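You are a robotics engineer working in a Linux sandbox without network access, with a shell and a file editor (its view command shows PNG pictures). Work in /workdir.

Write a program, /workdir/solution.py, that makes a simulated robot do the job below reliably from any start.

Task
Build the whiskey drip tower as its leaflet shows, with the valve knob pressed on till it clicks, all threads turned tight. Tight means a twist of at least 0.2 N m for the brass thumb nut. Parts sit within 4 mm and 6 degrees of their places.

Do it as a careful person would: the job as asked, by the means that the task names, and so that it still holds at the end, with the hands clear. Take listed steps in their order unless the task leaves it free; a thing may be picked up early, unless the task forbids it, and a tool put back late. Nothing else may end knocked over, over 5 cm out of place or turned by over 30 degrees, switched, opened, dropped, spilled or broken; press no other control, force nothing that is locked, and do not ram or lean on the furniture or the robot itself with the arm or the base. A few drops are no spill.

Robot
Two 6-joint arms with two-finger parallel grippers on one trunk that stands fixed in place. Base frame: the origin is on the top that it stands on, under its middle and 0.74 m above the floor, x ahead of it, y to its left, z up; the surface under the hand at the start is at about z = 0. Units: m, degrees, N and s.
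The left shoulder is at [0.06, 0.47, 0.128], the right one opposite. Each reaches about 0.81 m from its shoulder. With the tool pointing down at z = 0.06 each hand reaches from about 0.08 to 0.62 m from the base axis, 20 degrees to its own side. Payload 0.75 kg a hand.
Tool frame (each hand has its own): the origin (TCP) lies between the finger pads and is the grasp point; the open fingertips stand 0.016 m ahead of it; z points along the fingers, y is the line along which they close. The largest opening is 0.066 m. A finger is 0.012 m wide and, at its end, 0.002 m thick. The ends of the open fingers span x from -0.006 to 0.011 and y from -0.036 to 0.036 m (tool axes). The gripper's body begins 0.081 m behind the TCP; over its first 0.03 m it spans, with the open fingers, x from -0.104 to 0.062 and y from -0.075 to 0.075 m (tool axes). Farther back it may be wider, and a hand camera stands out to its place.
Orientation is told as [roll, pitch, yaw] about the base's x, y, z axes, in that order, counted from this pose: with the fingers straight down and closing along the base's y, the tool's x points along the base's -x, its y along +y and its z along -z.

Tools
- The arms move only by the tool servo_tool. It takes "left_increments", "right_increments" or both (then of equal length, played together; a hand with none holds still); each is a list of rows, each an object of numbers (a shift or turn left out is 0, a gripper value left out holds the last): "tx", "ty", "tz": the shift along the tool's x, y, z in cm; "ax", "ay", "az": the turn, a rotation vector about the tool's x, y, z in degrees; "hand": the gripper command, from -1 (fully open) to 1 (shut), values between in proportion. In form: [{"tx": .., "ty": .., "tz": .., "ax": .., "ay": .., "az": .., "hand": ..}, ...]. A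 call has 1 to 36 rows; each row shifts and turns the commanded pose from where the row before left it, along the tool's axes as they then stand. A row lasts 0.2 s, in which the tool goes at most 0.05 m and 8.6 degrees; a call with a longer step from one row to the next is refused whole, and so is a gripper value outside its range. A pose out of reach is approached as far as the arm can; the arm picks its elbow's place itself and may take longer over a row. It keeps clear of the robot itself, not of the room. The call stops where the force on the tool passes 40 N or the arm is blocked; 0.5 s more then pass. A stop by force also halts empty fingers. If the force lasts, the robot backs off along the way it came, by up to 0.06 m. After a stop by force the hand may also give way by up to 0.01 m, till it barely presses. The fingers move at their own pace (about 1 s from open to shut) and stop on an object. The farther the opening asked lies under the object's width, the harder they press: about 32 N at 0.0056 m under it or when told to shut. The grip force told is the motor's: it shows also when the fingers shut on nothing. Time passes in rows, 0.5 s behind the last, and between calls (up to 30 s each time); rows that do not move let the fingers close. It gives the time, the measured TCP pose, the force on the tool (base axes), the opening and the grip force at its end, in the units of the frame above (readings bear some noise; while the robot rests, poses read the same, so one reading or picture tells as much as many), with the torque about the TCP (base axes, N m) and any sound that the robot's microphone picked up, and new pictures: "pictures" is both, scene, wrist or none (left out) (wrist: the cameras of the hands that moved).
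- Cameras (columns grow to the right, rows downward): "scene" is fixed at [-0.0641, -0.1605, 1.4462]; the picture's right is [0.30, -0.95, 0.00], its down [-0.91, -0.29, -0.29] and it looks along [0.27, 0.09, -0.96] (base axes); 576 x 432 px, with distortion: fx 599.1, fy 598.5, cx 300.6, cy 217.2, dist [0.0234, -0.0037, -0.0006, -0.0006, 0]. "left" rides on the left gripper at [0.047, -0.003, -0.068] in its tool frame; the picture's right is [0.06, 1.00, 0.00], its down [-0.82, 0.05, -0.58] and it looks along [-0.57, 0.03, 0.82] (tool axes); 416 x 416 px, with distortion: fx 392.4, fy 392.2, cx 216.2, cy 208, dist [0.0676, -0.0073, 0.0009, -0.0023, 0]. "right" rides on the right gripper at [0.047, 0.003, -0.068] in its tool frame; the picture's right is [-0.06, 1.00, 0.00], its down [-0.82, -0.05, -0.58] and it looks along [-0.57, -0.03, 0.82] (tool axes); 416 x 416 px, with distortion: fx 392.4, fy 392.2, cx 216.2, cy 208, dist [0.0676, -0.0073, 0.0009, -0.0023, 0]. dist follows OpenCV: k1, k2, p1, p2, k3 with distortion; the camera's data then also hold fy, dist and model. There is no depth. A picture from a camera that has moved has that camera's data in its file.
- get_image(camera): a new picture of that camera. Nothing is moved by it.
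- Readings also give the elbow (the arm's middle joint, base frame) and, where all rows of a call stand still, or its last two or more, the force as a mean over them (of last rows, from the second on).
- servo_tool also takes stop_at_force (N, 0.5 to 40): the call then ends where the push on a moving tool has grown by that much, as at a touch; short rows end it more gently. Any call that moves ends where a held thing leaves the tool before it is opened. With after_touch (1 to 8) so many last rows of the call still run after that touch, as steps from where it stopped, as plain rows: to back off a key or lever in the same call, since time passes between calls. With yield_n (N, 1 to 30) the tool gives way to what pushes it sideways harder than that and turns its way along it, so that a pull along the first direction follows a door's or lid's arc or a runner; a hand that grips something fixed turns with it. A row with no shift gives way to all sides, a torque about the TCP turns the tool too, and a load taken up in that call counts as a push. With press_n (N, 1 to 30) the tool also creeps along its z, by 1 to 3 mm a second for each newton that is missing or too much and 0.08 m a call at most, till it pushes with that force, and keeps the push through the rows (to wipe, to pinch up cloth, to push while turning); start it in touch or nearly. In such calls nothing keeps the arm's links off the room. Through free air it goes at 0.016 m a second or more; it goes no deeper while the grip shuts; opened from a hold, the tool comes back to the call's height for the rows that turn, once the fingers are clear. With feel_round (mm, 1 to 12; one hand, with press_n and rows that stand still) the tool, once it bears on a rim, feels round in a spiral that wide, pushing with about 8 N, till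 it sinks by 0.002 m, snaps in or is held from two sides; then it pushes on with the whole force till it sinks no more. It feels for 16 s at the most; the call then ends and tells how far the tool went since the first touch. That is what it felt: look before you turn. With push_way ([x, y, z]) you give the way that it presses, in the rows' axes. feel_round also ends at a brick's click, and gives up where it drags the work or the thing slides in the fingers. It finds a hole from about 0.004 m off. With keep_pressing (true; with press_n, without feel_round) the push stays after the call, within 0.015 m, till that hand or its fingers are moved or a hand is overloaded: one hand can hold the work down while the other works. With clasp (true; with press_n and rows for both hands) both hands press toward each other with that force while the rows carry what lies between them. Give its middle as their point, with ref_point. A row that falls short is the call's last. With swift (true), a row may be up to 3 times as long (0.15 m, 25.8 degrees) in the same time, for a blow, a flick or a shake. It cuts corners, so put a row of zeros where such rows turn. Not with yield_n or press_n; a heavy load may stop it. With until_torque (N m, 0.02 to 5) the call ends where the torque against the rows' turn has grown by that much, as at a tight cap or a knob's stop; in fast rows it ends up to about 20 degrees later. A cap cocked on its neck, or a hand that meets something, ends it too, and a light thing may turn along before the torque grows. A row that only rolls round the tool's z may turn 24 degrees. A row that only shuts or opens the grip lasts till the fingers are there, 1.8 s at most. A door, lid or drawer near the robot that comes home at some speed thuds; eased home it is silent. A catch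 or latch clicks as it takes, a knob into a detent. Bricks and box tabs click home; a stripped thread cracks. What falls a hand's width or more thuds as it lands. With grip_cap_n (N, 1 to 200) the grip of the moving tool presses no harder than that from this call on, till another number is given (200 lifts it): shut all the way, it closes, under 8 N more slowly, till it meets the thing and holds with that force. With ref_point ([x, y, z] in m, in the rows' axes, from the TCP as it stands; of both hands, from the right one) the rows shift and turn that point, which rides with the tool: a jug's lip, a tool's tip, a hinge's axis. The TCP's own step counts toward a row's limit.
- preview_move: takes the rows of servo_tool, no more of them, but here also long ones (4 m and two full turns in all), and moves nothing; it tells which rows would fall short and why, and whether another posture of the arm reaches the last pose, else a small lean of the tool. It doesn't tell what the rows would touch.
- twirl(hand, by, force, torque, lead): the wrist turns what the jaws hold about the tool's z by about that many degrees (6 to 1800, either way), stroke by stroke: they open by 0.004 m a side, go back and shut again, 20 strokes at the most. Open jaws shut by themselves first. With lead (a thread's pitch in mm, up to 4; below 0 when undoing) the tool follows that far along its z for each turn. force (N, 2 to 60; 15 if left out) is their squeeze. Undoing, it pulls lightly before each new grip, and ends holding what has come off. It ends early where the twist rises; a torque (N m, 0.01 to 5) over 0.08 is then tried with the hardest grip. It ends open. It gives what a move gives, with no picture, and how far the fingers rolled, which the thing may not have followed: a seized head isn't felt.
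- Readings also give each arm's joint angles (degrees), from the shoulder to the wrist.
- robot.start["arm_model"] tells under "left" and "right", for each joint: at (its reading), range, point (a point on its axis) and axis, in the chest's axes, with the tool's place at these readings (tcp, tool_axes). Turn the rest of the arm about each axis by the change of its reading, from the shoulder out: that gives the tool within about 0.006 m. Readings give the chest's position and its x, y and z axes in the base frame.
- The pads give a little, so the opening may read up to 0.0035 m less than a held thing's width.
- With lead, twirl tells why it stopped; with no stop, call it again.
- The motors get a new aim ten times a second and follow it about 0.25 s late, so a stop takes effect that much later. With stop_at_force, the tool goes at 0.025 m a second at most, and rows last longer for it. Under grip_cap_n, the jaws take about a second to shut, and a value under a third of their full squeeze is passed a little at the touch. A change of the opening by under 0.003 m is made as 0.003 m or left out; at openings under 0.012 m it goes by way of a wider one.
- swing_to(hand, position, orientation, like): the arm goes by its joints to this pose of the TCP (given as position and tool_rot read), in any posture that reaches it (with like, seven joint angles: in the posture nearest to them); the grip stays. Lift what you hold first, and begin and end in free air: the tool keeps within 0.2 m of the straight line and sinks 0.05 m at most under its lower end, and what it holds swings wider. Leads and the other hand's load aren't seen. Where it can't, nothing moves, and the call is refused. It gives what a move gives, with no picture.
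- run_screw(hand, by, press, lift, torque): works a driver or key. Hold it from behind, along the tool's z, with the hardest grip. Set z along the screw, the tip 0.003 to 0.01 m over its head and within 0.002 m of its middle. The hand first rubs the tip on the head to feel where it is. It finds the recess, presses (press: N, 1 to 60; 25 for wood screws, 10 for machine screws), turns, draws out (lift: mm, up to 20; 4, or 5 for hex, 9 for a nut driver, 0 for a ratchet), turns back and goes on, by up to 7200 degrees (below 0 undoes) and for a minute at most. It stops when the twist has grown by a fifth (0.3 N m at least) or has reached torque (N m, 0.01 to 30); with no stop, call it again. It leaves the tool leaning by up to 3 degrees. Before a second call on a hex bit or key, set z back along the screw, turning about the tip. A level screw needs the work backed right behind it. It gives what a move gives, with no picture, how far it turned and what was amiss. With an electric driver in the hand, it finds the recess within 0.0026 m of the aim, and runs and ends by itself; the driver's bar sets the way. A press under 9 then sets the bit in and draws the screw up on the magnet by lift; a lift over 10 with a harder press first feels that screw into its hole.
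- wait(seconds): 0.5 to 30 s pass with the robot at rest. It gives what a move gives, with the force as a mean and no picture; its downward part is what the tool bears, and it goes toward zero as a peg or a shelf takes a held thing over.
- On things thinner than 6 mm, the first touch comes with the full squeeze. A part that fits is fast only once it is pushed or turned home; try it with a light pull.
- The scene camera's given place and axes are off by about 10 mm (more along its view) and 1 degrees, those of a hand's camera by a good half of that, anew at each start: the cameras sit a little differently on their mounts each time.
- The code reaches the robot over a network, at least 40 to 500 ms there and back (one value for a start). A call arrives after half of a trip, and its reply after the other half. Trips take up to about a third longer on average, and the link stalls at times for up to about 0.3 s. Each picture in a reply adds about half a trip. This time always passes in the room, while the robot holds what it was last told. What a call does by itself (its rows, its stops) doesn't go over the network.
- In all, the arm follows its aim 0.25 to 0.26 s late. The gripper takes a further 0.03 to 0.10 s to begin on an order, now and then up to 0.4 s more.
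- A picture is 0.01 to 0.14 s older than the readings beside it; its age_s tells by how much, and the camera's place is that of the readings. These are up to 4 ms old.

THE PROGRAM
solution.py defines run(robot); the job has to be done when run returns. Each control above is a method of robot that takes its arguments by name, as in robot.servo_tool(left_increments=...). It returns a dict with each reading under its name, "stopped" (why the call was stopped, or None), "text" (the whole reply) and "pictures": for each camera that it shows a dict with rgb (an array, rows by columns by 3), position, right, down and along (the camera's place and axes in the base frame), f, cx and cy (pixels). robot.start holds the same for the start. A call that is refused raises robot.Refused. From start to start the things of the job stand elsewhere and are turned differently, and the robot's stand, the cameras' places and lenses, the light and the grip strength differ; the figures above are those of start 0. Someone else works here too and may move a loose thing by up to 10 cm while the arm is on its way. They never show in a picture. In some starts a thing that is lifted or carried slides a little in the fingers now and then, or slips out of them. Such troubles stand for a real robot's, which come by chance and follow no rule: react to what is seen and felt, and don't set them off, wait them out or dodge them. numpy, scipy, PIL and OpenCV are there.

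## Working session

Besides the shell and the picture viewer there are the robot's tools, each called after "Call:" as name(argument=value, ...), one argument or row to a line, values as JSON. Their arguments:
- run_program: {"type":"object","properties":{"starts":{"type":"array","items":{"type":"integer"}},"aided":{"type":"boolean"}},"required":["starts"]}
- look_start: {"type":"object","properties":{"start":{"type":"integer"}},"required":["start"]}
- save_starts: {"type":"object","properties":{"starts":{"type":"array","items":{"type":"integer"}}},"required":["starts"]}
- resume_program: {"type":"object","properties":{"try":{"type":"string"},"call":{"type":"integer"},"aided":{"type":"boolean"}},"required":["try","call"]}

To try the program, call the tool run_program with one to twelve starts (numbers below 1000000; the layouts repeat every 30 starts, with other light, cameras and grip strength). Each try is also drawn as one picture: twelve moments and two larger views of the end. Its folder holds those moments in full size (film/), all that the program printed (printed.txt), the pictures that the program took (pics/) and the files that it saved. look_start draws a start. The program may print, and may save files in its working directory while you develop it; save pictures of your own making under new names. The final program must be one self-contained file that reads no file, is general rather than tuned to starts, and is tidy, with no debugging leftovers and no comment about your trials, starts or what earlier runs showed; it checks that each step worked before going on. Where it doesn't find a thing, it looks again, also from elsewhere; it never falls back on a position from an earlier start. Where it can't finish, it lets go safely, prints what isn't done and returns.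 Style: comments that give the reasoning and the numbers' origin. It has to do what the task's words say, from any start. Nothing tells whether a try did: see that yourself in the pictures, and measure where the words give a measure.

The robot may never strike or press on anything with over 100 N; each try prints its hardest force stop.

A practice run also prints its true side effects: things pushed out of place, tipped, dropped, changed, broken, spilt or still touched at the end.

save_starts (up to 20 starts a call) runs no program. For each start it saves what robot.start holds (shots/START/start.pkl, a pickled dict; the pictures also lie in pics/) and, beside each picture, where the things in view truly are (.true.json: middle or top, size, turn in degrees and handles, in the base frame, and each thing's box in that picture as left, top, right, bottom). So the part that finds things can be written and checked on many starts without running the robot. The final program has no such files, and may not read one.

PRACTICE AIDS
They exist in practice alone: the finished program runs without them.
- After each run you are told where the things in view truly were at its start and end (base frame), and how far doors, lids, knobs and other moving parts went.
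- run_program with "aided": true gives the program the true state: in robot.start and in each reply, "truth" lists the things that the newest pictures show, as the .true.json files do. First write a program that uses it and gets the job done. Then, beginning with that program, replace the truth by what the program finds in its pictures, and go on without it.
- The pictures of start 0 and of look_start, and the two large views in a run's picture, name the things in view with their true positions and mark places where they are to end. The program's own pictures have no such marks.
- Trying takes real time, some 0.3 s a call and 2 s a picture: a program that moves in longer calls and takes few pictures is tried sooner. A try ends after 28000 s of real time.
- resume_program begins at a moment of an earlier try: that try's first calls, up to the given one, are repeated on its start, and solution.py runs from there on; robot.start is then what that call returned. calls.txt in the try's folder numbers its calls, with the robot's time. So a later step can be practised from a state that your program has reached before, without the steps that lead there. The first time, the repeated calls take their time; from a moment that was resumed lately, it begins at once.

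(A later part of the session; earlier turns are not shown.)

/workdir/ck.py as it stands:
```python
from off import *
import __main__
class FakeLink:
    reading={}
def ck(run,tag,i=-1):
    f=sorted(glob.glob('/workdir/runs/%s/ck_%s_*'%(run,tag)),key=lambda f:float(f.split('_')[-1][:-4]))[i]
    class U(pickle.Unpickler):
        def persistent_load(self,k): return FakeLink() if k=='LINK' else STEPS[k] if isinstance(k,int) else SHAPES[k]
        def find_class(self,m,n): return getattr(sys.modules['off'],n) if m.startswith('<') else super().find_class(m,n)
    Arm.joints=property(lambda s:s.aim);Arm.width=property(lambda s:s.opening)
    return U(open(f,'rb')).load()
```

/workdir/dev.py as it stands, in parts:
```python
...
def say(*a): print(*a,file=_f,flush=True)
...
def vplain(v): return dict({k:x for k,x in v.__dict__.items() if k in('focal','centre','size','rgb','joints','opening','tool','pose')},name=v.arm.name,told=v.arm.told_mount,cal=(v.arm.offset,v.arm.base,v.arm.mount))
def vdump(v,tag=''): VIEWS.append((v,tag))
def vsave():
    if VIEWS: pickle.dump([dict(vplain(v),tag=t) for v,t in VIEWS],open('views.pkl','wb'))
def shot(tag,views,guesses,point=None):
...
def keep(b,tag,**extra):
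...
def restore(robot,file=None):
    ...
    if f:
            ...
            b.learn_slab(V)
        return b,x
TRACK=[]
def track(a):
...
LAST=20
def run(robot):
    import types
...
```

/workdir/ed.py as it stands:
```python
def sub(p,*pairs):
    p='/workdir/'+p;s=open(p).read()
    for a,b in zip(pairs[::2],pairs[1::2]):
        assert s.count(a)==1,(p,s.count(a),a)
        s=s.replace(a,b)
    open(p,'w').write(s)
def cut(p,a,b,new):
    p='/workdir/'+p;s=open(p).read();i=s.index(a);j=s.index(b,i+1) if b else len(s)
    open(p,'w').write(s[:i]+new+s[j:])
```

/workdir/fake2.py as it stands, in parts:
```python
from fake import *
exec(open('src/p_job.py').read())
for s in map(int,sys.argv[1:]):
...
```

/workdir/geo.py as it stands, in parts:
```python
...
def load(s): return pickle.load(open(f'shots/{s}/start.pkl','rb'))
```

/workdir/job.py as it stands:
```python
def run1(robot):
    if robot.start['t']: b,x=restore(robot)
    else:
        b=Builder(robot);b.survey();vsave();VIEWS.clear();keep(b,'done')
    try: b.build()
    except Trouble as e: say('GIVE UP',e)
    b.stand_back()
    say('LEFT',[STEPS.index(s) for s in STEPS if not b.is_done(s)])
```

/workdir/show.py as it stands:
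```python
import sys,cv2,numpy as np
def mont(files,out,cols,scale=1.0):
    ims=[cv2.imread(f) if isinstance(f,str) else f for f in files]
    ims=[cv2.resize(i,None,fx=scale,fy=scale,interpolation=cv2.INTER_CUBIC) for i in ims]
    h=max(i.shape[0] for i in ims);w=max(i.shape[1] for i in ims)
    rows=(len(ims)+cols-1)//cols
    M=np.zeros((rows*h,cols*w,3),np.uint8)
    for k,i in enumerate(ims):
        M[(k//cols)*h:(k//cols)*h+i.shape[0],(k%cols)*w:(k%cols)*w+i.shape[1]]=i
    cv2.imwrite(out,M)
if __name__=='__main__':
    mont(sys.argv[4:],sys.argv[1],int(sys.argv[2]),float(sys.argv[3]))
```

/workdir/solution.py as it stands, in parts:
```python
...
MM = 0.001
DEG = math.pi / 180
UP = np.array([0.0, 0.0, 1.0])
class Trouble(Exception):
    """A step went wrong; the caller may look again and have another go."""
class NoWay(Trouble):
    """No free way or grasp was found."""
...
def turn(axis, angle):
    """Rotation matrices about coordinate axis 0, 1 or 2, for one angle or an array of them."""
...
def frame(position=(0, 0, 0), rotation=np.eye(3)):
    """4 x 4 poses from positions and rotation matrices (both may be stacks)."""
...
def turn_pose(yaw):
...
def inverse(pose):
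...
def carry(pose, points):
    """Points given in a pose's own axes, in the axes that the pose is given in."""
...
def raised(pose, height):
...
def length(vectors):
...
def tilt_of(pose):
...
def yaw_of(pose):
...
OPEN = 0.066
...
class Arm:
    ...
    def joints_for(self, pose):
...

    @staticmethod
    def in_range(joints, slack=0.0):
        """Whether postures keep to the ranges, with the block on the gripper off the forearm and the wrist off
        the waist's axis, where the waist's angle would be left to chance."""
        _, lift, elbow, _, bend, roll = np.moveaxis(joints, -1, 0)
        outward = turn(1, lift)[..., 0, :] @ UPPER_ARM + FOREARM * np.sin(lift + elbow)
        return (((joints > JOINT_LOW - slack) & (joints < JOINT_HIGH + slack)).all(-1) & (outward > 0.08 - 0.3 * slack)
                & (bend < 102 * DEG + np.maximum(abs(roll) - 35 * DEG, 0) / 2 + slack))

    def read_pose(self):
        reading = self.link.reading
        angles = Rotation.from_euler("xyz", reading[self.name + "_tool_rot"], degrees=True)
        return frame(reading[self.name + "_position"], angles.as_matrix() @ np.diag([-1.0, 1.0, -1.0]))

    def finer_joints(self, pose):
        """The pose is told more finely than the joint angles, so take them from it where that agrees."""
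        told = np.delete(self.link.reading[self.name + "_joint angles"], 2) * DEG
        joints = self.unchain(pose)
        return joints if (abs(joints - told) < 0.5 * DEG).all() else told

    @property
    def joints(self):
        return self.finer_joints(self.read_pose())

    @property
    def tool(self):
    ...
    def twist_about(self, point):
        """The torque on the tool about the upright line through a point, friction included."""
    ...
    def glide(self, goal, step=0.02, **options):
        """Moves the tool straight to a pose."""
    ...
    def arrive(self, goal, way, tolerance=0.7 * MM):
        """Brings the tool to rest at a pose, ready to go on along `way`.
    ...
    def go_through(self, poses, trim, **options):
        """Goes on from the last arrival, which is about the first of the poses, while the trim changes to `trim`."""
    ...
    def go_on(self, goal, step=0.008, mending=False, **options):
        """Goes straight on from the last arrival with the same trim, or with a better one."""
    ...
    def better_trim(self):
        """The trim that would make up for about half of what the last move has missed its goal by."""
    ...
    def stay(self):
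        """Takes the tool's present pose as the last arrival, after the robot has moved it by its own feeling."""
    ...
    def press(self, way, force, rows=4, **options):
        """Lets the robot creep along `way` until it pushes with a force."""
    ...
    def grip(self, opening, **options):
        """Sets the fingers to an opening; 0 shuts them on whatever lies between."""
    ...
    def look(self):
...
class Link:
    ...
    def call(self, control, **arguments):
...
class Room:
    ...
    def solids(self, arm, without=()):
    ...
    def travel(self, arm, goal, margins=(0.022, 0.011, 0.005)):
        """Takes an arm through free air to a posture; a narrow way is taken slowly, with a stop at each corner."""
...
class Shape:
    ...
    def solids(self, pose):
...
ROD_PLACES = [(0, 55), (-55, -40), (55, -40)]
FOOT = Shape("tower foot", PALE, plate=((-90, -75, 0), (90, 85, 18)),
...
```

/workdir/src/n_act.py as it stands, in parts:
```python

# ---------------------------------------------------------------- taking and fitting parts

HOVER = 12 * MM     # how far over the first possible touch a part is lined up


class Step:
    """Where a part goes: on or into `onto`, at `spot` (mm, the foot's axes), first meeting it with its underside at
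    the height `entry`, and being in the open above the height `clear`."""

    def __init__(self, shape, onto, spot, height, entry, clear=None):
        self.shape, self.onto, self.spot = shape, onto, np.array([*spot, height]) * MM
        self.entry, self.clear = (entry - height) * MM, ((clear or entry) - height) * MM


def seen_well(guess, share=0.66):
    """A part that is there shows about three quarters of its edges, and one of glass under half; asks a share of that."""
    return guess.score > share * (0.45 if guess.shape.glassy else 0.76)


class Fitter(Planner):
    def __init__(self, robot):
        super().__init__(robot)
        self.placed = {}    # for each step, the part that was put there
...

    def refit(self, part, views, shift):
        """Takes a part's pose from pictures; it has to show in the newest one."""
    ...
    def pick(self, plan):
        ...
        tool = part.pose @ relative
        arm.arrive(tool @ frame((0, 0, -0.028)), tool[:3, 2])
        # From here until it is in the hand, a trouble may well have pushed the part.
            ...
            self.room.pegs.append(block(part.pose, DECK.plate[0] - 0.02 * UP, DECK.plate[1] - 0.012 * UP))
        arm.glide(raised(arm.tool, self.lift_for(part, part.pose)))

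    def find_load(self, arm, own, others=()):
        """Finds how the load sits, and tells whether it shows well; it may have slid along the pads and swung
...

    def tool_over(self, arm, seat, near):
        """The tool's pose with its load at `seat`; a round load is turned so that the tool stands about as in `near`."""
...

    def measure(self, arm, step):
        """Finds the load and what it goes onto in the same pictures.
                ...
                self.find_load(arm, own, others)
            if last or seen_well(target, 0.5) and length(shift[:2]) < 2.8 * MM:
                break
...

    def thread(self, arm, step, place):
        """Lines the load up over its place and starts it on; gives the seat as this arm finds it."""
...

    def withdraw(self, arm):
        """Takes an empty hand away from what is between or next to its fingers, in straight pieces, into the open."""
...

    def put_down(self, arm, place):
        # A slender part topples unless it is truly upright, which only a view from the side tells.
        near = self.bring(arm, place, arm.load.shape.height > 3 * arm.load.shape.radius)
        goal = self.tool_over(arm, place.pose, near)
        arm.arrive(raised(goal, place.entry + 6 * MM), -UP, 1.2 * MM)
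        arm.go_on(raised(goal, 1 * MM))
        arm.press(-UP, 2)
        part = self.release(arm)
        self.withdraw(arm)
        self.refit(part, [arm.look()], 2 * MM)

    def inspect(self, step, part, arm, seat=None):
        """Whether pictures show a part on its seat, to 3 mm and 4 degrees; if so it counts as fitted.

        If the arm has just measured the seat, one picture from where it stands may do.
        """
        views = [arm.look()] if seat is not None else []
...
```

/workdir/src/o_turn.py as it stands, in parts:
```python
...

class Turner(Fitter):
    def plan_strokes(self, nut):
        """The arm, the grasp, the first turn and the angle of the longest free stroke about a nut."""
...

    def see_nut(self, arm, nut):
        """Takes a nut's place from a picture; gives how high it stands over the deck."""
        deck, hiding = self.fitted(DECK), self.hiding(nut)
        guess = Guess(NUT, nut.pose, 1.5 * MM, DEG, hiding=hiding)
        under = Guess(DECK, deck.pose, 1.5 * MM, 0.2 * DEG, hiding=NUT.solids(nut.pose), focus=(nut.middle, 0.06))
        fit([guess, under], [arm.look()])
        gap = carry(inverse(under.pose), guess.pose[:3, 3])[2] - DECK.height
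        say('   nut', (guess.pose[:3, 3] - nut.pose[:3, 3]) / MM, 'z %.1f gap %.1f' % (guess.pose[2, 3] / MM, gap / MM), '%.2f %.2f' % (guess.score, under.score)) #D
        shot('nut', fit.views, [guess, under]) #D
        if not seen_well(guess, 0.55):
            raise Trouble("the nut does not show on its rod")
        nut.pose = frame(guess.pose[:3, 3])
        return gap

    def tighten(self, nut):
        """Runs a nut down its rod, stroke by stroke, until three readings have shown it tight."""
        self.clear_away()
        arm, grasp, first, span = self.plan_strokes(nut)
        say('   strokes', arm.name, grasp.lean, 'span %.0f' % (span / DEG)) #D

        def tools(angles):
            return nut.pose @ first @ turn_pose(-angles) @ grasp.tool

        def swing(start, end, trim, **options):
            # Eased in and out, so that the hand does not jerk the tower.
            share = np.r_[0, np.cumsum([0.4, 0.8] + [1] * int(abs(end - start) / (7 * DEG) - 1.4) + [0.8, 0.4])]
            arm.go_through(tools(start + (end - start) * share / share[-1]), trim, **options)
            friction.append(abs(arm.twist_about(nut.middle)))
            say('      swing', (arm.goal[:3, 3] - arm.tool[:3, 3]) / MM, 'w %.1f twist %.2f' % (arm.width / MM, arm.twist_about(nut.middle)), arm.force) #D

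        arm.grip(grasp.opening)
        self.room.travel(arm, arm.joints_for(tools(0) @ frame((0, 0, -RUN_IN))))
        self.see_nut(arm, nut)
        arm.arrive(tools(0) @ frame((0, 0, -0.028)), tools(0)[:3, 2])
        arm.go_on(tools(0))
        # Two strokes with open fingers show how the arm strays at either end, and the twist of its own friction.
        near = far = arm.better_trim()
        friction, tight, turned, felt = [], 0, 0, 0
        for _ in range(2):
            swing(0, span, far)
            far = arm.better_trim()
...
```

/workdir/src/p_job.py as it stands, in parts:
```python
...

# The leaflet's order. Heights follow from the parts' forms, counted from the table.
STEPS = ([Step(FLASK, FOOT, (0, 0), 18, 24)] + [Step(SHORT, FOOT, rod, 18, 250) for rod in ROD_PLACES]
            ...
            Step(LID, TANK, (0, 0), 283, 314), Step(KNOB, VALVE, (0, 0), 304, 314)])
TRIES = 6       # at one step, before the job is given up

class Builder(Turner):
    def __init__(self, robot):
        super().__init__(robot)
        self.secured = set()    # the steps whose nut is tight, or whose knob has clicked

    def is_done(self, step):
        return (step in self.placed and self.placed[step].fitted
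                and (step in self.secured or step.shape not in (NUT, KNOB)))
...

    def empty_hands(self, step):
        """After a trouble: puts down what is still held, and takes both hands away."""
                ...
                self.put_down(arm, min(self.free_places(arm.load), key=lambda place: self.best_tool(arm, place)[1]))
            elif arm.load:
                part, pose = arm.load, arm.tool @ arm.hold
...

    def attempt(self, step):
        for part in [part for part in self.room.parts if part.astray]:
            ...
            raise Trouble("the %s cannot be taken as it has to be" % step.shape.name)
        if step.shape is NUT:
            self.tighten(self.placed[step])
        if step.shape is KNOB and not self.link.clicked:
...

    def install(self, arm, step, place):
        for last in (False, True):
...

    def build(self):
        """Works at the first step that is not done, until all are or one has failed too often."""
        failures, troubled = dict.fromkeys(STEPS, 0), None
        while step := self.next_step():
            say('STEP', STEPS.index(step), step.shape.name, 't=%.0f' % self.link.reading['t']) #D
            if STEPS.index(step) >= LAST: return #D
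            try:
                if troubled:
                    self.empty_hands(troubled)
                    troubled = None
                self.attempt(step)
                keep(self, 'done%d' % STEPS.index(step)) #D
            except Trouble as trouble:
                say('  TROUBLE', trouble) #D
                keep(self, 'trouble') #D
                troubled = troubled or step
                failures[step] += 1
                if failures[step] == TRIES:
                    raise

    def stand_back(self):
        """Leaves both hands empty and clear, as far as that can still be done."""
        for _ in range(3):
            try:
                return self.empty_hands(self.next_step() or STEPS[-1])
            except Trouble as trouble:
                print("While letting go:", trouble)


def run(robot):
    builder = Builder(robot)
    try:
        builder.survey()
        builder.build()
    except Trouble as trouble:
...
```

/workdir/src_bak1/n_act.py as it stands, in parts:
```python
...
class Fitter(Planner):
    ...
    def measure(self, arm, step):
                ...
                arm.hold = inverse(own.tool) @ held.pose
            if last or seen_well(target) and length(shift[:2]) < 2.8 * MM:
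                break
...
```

```bash
cd /workdir; cat > p3.py <<'E'
from ed import *
cut('src/n_act.py','HOVER = ','def seen_well','''HOVER = 12 * MM     # how far over the first possible touch a part is lined up
# Where a load is offered, one try after the other: x and y in mm, and a turn in degrees for a deck.
# The tightest fits take it within about 0.8 mm, and pictures tell their place about as well.
OFFERS = [(0, 0, 0), (0, 0, 0), (1.2, 0, 0.4), (-1.2, 0, -0.4), (-0.6, 1, 0.4), (0.6, -1, -0.4), (-0.6, -1, 0.4), (0.6, 1, -0.4)]


class Step:
    """Where a part goes: on or into `onto`, at `spot` and `height` (mm, the foot's axes).

    `gates` are the heights at which its underside has to get past an edge, and above `clear` it is in the open.
    It is let go `fall` over its seat.
    """

    def __init__(self, shape, onto, spot, height, gates, clear=None, fall=0):
        self.shape, self.onto, self.spot = shape, onto, np.array([*spot, height]) * MM
        self.gates = [(gate - height) * MM for gate in gates]
        self.clear, self.fall = ((clear or gates[0]) - height) * MM, fall * MM


''')
cut('src/n_act.py','    def refit(','        arm.arrive(tool @ frame((0, 0, -0.028))','''    def refit(self, part, views):
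        """Takes a part's pose from pictures. It has to show in the newest one, or else it has gone astray."""
        hiding = self.hiding(part)
        guess, *others = [fit([Guess(part.shape, pose, 2 * MM, 6 * DEG, hiding=hiding)], views)[0]
                          for pose in [part.pose] + ways_of_lying(part.shape, part.pose)]
        guess = max([guess] + [other for other in others if other.score > guess.score + 0.04], key=lambda each: each.score)
        newest = fit([Guess(part.shape, guess.pose, 0.7 * MM, DEG, hiding=hiding)], views[-1:], (1.2, 0.8))[0]
        say('   refit', (guess.pose[:3, 3] - part.pose[:3, 3]) / MM, 'z %.1f' % (guess.pose[2, 3] / MM), 'tilt %.1f' % (tilt_of(guess.pose) / DEG), 'score %.2f %.2f' % (guess.score, newest.score)) #D
        shot('refit', views, [guess]) #D
        part.astray = not seen_well(newest, 0.6 if others else 0.48)
        if not part.astray:
            part.pose = settled(part.shape, guess.pose)

    def pick(self, plan):
        """Takes a part and lifts it. Tells whether it did; it does not if the part no longer lies as was planned for."""
        arm, part, grasp, planned = plan.arm, plan.part, plan.grasp, plan.part.pose

        def best_tool():
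            tools, cost = self.pick_costs(arm, part, part.pose, [grasp])
            if not np.isfinite(cost.min()):
                raise NoWay("the grasp chosen does not suit the %s as it lies" % part.shape.name)
            return tools[0, cost.argmin()]

        def as_planned():
            return not part.astray and part.pose[:3, 2] @ planned[:3, 2] > math.cos(25 * DEG)

        # The first look is from some 45 degrees off the one that the hand will have just before it takes the part.
        sight = (best_tool() @ arm.mount)[:3, 2]
        arm.grip(OPEN)
        first = self.look_at(arm, part.middle, (0.18, 0.24) if part.shape.round else (0.26, 0.32), (40, 55, 75),
                             without=[part], prefer=lambda _, sights: 3 * (sights @ sight - 0.7) ** 2)
        views = [first] if first else []
        if views:
            self.refit(part, views)
        if not as_planned():
            return False
        aimed = best_tool()
        arm.grip(grasp.opening)
        self.room.travel(arm, arm.joints_for(aimed @ frame((0, 0, -RUN_IN))))
        self.refit(part, views + [arm.look()])
        if not as_planned():
            return False
        tool = self.tool_on(part.shape, part.pose, grasp.tool, aimed)
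        relative = inverse(part.pose) @ tool
''')
sub('src/n_act.py','''        arm.glide(raised(arm.tool, self.lift_for(part, part.pose)))
''','''        arm.glide(raised(arm.tool, self.lift_for(part, part.pose)))
        return True
''')
cut('src/n_act.py','    def tool_over(','    def measure(','''    @staticmethod
    def tool_on(shape, pose, relative, near):
        """The tool's pose with a part at `pose`; about a round part it is turned so that it stands about as in `near`."""
        if shape.round:
            wanted, got = (inverse(pose) @ near)[:3, 1], relative[:3, 1]
            pose = pose @ turn_pose(math.atan2(wanted[1], wanted[0]) - math.atan2(got[1], got[0]))
        return pose @ relative

    def tool_over(self, arm, seat, near):
        return self.tool_on(arm.load.shape, seat, inverse(arm.hold), near)

    def bring(self, arm, place, closely=False):
        """Carries the load to above a place; gives the tool's pose with it there."""
        for last in (False, True):
            near, cost = self.best_tool(arm, place)
            if not np.isfinite(cost):
                raise NoWay("the %s cannot be put there as it is held" % arm.load.shape.name)
            above = raised(near, place.entry + 0.026)
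            if length((above - arm.tool)[:3, 3]) > 0.02 or abs(arm.joints_for(above) - arm.joints).max() > 12 * DEG:
                self.room.travel(arm, arm.joints_for(above))
            if not last:
                self.in_hand(arm, closely)
        return near

''')
sub('src/n_act.py','if last or seen_well(target, 0.5) and','if last or seen_well(target) and')
cut('src/n_act.py','    def thread(','    def withdraw(','''    def line_up(self, arm, step, place):
        """Brings the load over its place; gives the seat as this arm finds it, or None if the load has slid."""
        near = self.bring(arm, place)
        arm.arrive(raised(self.tool_over(arm, place.pose, near), step.clear + HOVER), -UP, 1.5 * MM)
        seat = self.measure(arm, step)
        if seat is not None and step.clear > step.gates[0]:
            arm.glide(raised(self.tool_over(arm, seat, near), step.clear + HOVER))
        return seat

    def pass_gate(self, arm, seat, gate, guided):
        """Takes the load down past a height at which it may land on an edge; tells whether it got past.

        It is aimed only 7 mm lower, which the soft arm makes a push of 5 to 10 N. After a miss it is offered again,
        at other spots, and rubbed round a small circle.
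        """
        near = arm.tool
        for tries, (x, y, yaw) in enumerate(OFFERS if guided else OFFERS[:4]):
            line = self.tool_over(arm, frame((x * MM, y * MM, 0)) @ seat @ turn_pose(yaw * DEG), near)
            if guided:
                arm.edge_down(raised(line, gate + 2.5 * MM))
            else:
                arm.arrive(raised(line, gate + 4 * MM), -UP)
            under = raised(line, max(gate - 7 * MM, 0))
            arm.go_on(under, 2.5 * MM)
            if tries and self.height_over(arm, seat) > gate - 3 * MM:
                circle = turn(2, np.arange(15) * 30 * DEG)[..., 0] * RUB
                arm.go_through(np.array([under, *frame(circle) @ under, under]))
                say('      rub', arm.miss(under) / MM, 'F', arm.force) #D
            if self.height_over(arm, seat) < gate - 3 * MM:
                return True
            self.shaken = True
            say('    gate %.1f missed, height %.1f' % (gate / MM, self.height_over(arm, seat) / MM)) #D
        return False

    def lift_off(self, arm, step):
        """Takes a load straight up until it is in the open."""
        arm.glide(raised(arm.tool, max(step.clear + 0.02 - self.height_over(arm, self.seat_of(step)), 0.01)))

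    def lower(self, arm, seat, fall):
        """Takes a guided load down to `fall` over its seat, in pieces, so that a jam is noticed before it is forced;
        tells whether it got there."""
        def left():
            return self.height_over(arm, seat) - fall

        jams = 0
        while (before := left()) > 6 * MM:
            arm.go_on(raised(arm.goal, -min(before - 2 * MM, 0.014)))
            if left() > max(before - 3 * MM, 6 * MM):
                # A load that has slid down in the fingers is there sooner than was thought.
                self.in_hand(arm)
                jams += 1
                if left() > 6 * MM and (jams > 2 or not self.pass_gate(arm, seat, left() + fall, True)):
                    return False
        for force in () if fall else (4, 8):
            arm.press(-UP, force)
            if left() < 2.5 * MM:
                break
            self.in_hand(arm)
        say('   lowered to %.1f' % (left() / MM)) #D
        return left() < (6 * MM if fall else 3.5 * MM)

''')
sub('src/n_act.py','''(0.6, 1, -0.4)]
''','''(0.6, 1, -0.4)]
RUB = 1.6 * MM
''')
cut('src/n_act.py','    def put_down(','    def inspect(','''    def put_down(self, arm, place):
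        # A slender part topples unless it is truly upright, which only a view from the side tells.
        shape = arm.load.shape
        goal = self.tool_over(arm, place.pose, self.bring(arm, place, shape.height > 3 * shape.radius or shape in (JAR, TANK)))
        arm.arrive(raised(goal, place.entry + 6 * MM), -UP, 1.2 * MM)
        if place.entry:
            self.pass_gate(arm, place.pose, COLLAR, False)
        else:
            arm.go_on(raised(goal, 1 * MM))
        arm.press(-UP, 2)
        part = self.release(arm)
        part.astray = True
        self.withdraw(arm)
        self.refit(part, [arm.look()])

''')
sub('src/n_act.py','''RUB = 1.6 * MM
''','''RUB = 1.6 * MM
COLLAR = 8.5 * MM   # how far over their seats the collars of jar and tank meet the rim of a deck's hole or a stand
''')
# ---- nuts
cut('src/o_turn.py','    def see_nut(','\n\n# ------------------------------------------------------' if 0 else None,'''    def see_nut(self, arm, nut):
        """Takes a nut's place, and with it the tower's, from a picture; gives how high it stands over the deck."""
        deck, hiding = self.fitted(DECK), self.hiding(nut)
        guess = Guess(NUT, nut.pose, 1.5 * MM, DEG, hiding=hiding)
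        under = Guess(DECK, deck.pose, 1.5 * MM, (0.2 * DEG, 0.2 * DEG, DEG), hiding=NUT.solids(nut.pose),
                      focus=(nut.middle, 0.06))
        fit([guess, under], [arm.look()])
        gap = carry(inverse(under.pose), guess.pose[:3, 3])[2] - DECK.height
        say('   nut', (guess.pose[:3, 3] - nut.pose[:3, 3]) / MM, 'z %.1f gap %.1f' % (guess.pose[2, 3] / MM, gap / MM), '%.2f %.2f' % (guess.score, under.score)) #D
        shot('nut', fit.views, [guess, under]) #D
        if not seen_well(guess, 0.55):
            raise Trouble("the nut does not show on its rod")
        moved = frame((guess.pose - nut.pose)[:3, 3] * (1, 1, 0))
        for part in self.room.parts:
            if part.fitted:
                part.pose = moved @ part.pose
        nut.pose = frame(guess.pose[:3, 3])
        return gap

    def tighten(self, nut):
        """Runs a nut down its rod, stroke by stroke, until three readings have shown it tight."""
        nut.pose = frame(nut.pose[:3, 3])
        self.clear_away()
        arm, grasp, first, span = self.plan_strokes(nut)
        say('   strokes', arm.name, grasp.lean, 'span %.0f' % (span / DEG)) #D
        knots = np.r_[0, np.linspace(8 * DEG, span, 5)]

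        def tools(angles):
            return nut.pose @ first @ turn_pose(-angles) @ grasp.tool

        def forward(angles, **options):
            rows = np.array([np.interp(angles[1:], knots, column) for column in trims.T]).T
            arm.go_through(tools(angles), rows, **options)

        def back(angle):
            angles = eased(angle, 0)
            arm.go_through(tools(angles), np.linspace(arm.trim, trims[0], len(angles))[1:])
            say('      back', arm.miss(arm.goal) / MM) #D
            trims[0] = arm.better_trim()

        arm.grip(grasp.opening)
        self.room.travel(arm, arm.joints_for(tools(0) @ frame((0, 0, -RUN_IN))))
        self.shaken = True
        self.see_nut(arm, nut)
        arm.arrive(tools(0) @ frame((0, 0, -0.028)), tools(0)[:3, 2])
        arm.go_on(tools(0))
        # Three strokes with open fingers show how the arm strays along the way, and the twist of its own friction.
        trims, friction = np.tile(arm.better_trim(), (len(knots), 1)), np.zeros(len(knots))
        for _ in range(3):
            for k in range(1, len(knots)):
                forward(eased(knots[k - 1], knots[k]))
                say('      free', arm.miss(arm.goal) / MM, 'twist %.2f' % arm.twist_about(nut.middle)) #D
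                trims[k:] += arm.better_trim() - arm.trim
                friction[k] += abs(arm.twist_about(nut.middle)) / 3
            back(span)
        tight = turned = felt = 0
        resisting = False
        while turned < 9 * 2 * math.pi and felt < 2 * 2 * math.pi:
            gap = self.see_nut(arm, nut)
            if length(arm.miss(tools(0))) > 3 * MM:
                arm.arrive(tools(0), tools(0)[:3, 2], 1.2 * MM)
            arm.grip(0)
            if not -4.5 * MM < arm.width - grasp.width < 2 * MM:
                raise Trouble("the fingers did not close on the nut")
            if gap > NEARLY_DOWN and not tight and not resisting:
                try:
                    forward(eased(0, span), until_torque=TIGHT)
                    angle = span
                    say('      swing', arm.miss(arm.goal) / MM, 'w %.1f twist %.2f' % (arm.width / MM, arm.twist_about(nut.middle)), arm.force) #D
                except Stopped:
                    angle, resisting = abs(yaw_of(arm.tool @ inverse(tools(0)))), True
            else:
                # Pads that slip walk off the nut and drag the tower, so the last turn is felt out in small steps.
                angle, twist, resisting, began = 0, 0, False, arm.miss(arm.goal)
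                while angle < span - 6 * DEG and tight < 3 and length((arm.miss(arm.goal) - began)[:2]) < 2.5 * MM:
                    angles = angle + np.linspace(0, 3 if twist > 0.07 else 6, 3) * DEG
                    angle = angles[-1]
                    forward(angles)
                    twist = arm.twist_about(nut.middle) - np.interp(angle, knots[1:], friction[1:])
                    tight += twist > TIGHT
                    say('      feel %.0f %.2f w %.1f' % (angle / DEG, twist, arm.width / MM), arm.miss(arm.goal) / MM) #D
                felt += angle
            turned += angle
            arm.grip(grasp.opening)
            if tight == 3:
                gap = self.see_nut(arm, nut)
                self.withdraw(arm)
                if gap > NEARLY_DOWN:
                    break
                return
            back(angle)
        raise Trouble("the nut does not come down tight")
''')
sub('src/o_turn.py','''class Turner(Fitter):
''','''def eased(start, end):
    """The angles of a stroke's rows, eased in and out so that the hand does not jerk the tower."""
    share = np.r_[0, np.cumsum([0.4, 0.8] + [1] * int(abs(end - start) / (7 * DEG) - 1.4) + [0.8, 0.4])]
    return start + (end - start) * share / share[-1]


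class Turner(Fitter):
''')
# ---- job
cut('src/p_job.py',"# The leaflet's order",'TRIES =','''# The leaflet's order. Heights follow from the parts' forms, counted from the table. A rod has two edges: its tip,
# and the end of its thread. The basket is let go with the fingertips well over the jar's rim, and the spreader
# once it is on the stem, where it would wedge if it were pushed.
ROD = (250, 229.5)
STEPS = ([Step(FLASK, FOOT, (0, 0), 18, [24])] + [Step(SHORT, FOOT, rod, 18, ROD) for rod in ROD_PLACES]
         + [Step(DECK, FOOT, (0, 0), 106, ROD), Step(JAR, DECK, (0, 0), 92, [92 + COLLAR / MM], clear=114),
            Step(FILTER, JAR, (0, 0), 118, [162]), Step(BASKET, FILTER, (0, 0), 122, [196, 162], fall=7),
            Step(SPREADER, FILTER, (0, 0), 178, [196], fall=10)]
         + [Step(LONG, FOOT, rod, 114, ROD) for rod in ROD_PLACES] + [Step(DECK, FOOT, (0, 0), 222, ROD)]
         + [Step(NUT, FOOT, rod, 237, [250]) for rod in ROD_PLACES]
         + [Step(TANK, DECK, (0, 0), 208, [208 + COLLAR / MM], clear=230), Step(VALVE, TANK, (0, 0), 223, [232], clear=290),
            Step(LID, TANK, (0, 0), 283, [314, 304, 290]), Step(KNOB, VALVE, (0, 0), 304, [314])])
''')
sub('src/p_job.py','TRIES = 6 ','TRIES = 8 ','''        self.secured = set()    # the steps whose nut is tight, or whose knob has clicked
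''','''        self.secured = set()    # the steps whose nut is tight, or whose knob has clicked
        self.plan = None        # the one that is being carried out
        self.weighed = set()    # (step, part) for which it has been worked out whether the part is in the way
''')
cut('src/p_job.py','    def empty_hands(','            elif arm.load:','''    def set_aside(self, arm):
        """Puts the load down on the handiest free spot that there is a way to."""
        for place in sorted(self.free_places(arm.load), key=lambda place: self.best_tool(arm, place)[1])[:3]:
            with contextlib.suppress(NoWay):
                return self.put_down(arm, place) if arm.load else None
        raise NoWay("the load cannot be put down")

    def calm(self, step, keep=False):
        """After a trouble: takes both hands away, and puts down what is still held, unless it is kept for another go."""
        self.link.call("wait", seconds=1)
        self.shaken = True
        for arm in sorted(self.arms, key=lambda arm: arm.load is not None):
            arm.stay()
            if arm.holding and not (arm.load.shape is KNOB and self.link.clicked):
                if self.over_tower(arm.tool @ arm.hold) and self.height_over(arm, self.seat_of(step)) < step.clear + 0.01:
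                    self.lift_off(arm, step)
                if keep:
                    continue
                self.set_aside(arm)
''')
cut('src/p_job.py','    def attempt(','        if step.shape is NUT:\n            self.tighten','''    def make_room(self, step):
        """Before a deck goes on: a plan to move away a part that it would hem in, if there is one."""
        for part in self.room.parts if step.shape is DECK else ():
            if (part.shape in GRASPS and part.shape is not DECK and not part.fitted and (step, part) not in self.weighed
                    and length((part.middle - self.foot.middle)[:2]) < 0.22):
                self.weighed.add((step, part))
                due = max(i for i, each in enumerate(STEPS) if each.shape is part.shape)
                if plan := self.hemmed_in(part, STEPS[:due]):
                    return plan
        return None

    def advance(self, step):
        """Makes one move toward having a step's part on its seat."""
        for part in [part for part in self.room.parts if part.astray]:
            self.recover(part, step)
        if step in self.placed and self.placed[step].fitted:
            return
        if self.shaken:
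            arm = min(self.arms, key=lambda arm: (arm.load is not None, length(arm.tool[:3, 3] - self.foot.middle)))
            self.find_tower(arm)
            self.park(arm)
        if not any(arm.load for arm in self.arms):
            if all(part.fitted for part in self.room.parts if part.shape is step.shape):
                self.take_in(self.search(step.shape))
            self.clear_away()
            self.plan = plan = self.make_room(step) or self.choose(step)
            say('  plan', plan.part.shape.name.split()[-1], plan.arm.name, 'lean', plan.grasp.lean, 'w', plan.grasp.width / MM, 'cost %.1f' % plan.cost, 'fall', plan.place.fall, 'from', plan.part.pose[:3, 3] / MM, '' if plan.place.final else ('RELAY', plan.place.pose[:3, 3] / MM)) #D
            self.link.clicked = False
            if not self.pick(plan):
                say('  MOVED') #D
                return
        if self.plan.place.final:
            self.install(self.plan.arm, step, self.plan.place.fall)
        else:
            self.put_down(self.plan.arm, self.plan.place)

    def attempt(self, step):
        for _ in range(7):
            self.advance(step)
            if step in self.placed and self.placed[step].fitted:
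                break
        else:
            raise Trouble("the %s cannot be taken as it has to be" % step.shape.name)
        self.plan = None
''')
cut('src/p_job.py','    def install(','        part = self.release(arm)','''    def install(self, arm, step, fall):
        """Puts the load on its seat. One that has jammed is never let go, since it would perch or fall far."""
        for _ in range(3):
            seat = self.line_up(arm, step, Place(self.seat_of(step), step.clear, fall))
            if seat is None:
                continue
            if all(self.pass_gate(arm, seat, gate, guided=gate < step.gates[0]) for gate in step.gates):
                if step.shape is KNOB:
                    self.press_home(arm, seat)
                    break
                if self.lower(arm, seat, fall):
                    break
            self.lift_off(arm, step)
        else:
            raise Trouble("the %s does not go on" % step.shape.name)
''')
cut('src/p_job.py','    def build(','def run(','''    def build(self):
        """Works at the first step that is not done, until all are or one has failed too often."""
        failures, troubled = dict.fromkeys(STEPS, 0), None
        while step := self.next_step():
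            say('STEP', STEPS.index(step), step.shape.name, 't=%.0f' % self.link.reading['t']) #D
            if STEPS.index(step) >= LAST: return #D
            try:
                if troubled:
                    # Every other time the load stays in the hand, since putting it down has risks of its own.
                    self.calm(troubled, keep=troubled is step and failures[step] % 2 == 1)
                    troubled = None
                self.attempt(step)
                self.failed = []
                keep(self, 'done%d' % STEPS.index(step)) #D
            except Trouble as trouble:
                say('  TROUBLE', trouble) #D
                keep(self, 'trouble') #D
                troubled = troubled or step
                if self.plan and self.plan not in self.failed:
                    self.failed.append(self.plan)
                failures[step] += 1
                if failures[step] == TRIES:
                    raise

    def stand_back(self):
        """Leaves both hands empty and clear, as far as that can still be done."""
        for _ in range(3):
            try:
                return self.calm(self.next_step() or STEPS[-1])
            except Trouble as trouble:
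                print("While letting go:", trouble)


''')
sub('dev.py',"def vsave():\n    if VIEWS: pickle.dump([dict(vplain(v),tag=t) for v,t in VIEWS],open('views.pkl','wb'))","def vsave(f='later.pkl'):\n    if VIEWS: pickle.dump([dict(vplain(v),tag=t) for v,t in VIEWS],open(f,'wb'))",
"        return b,x\n","""        for k,v in dict(failed=[],shaken=False,plan=None,weighed=set()).items(): b.__dict__.setdefault(k,v)
        return b,x
""")
sub('job.py','vsave()',"vsave('views.pkl')")
E
python3 p3.py; ./mk.sh job.py; python3 -m pyflakes solution.py 2>&1 | head; cat mk.sh; python3 -c "import ast;ast.parse(open('solution.py').read())"
```

```text
python3.13: No module named pyflakes
#!/bin/bash
cd /workdir; cat src/[a-y]_*.py dev.py "$@" > solution.py; python3 -m py_compile solution.py
```

```bash
cd /workdir && ls && wc -l src/*.py dev.py job.py ck.py off.py && ls -d */ | head -80
```

```text
__pycache__
at.sh
ba1.py
cal1.pkl
cal9.pkl
ck.py
dbg.sh
dev.py
e1.py
e10.py
e11.py
e12.py
e13.py
e14.py
e15.py
e16.py
e17.py
e2.py
e3.py
e4.py
e5.py
e6.py
e7.py
e8.py
e9.py
ed.py
fake.py
fake2.py
fit1.py
fit2.py
geo.py
job.py
kin.py
last.sh
lg.sh
lib0.py
lib1.py
log.txt
mk.sh
off.py
p1.py
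p2.py
p3.py
pics
pv.py
runs
sec.py
shots
show.py
solution.py
src
src_bak1
src_bak2
src_bak3
src_bak4
st.sh
start0
t1.py
t10.py
t11.py
t12.py
t13.py
t14.py
t15.py
t16.py
t17.py
t18.py
t19.py
t2.py
t20.py
t21.py
t22.py
t23.py
t3.py
t30.py
t31.py
t4.py
t5.py
t6.py
t7.py
t8.py
t9.py
tab.py
v
   124 src/a_base.py
   297 src/b_arm.py
   121 src/c_view.py
   100 src/d_cal.py
   231 src/f_room.py
   133 src/g_shape.py
    39 src/h_parts.py
   111 src/i_fit.py
   222 src/j_find.py
   238 src/k_survey.py
   233 src/m_plan.py
   339 src/n_act.py
   133 src/o_turn.py
   215 src/p_job.py
    64 dev.py
     8 job.py
    11 ck.py
    40 off.py
  2659 total
__pycache__/
pics/
runs/
shots/
src/
src_bak1/
src_bak2/
src_bak3/
src_bak4/
start0/
v/
```

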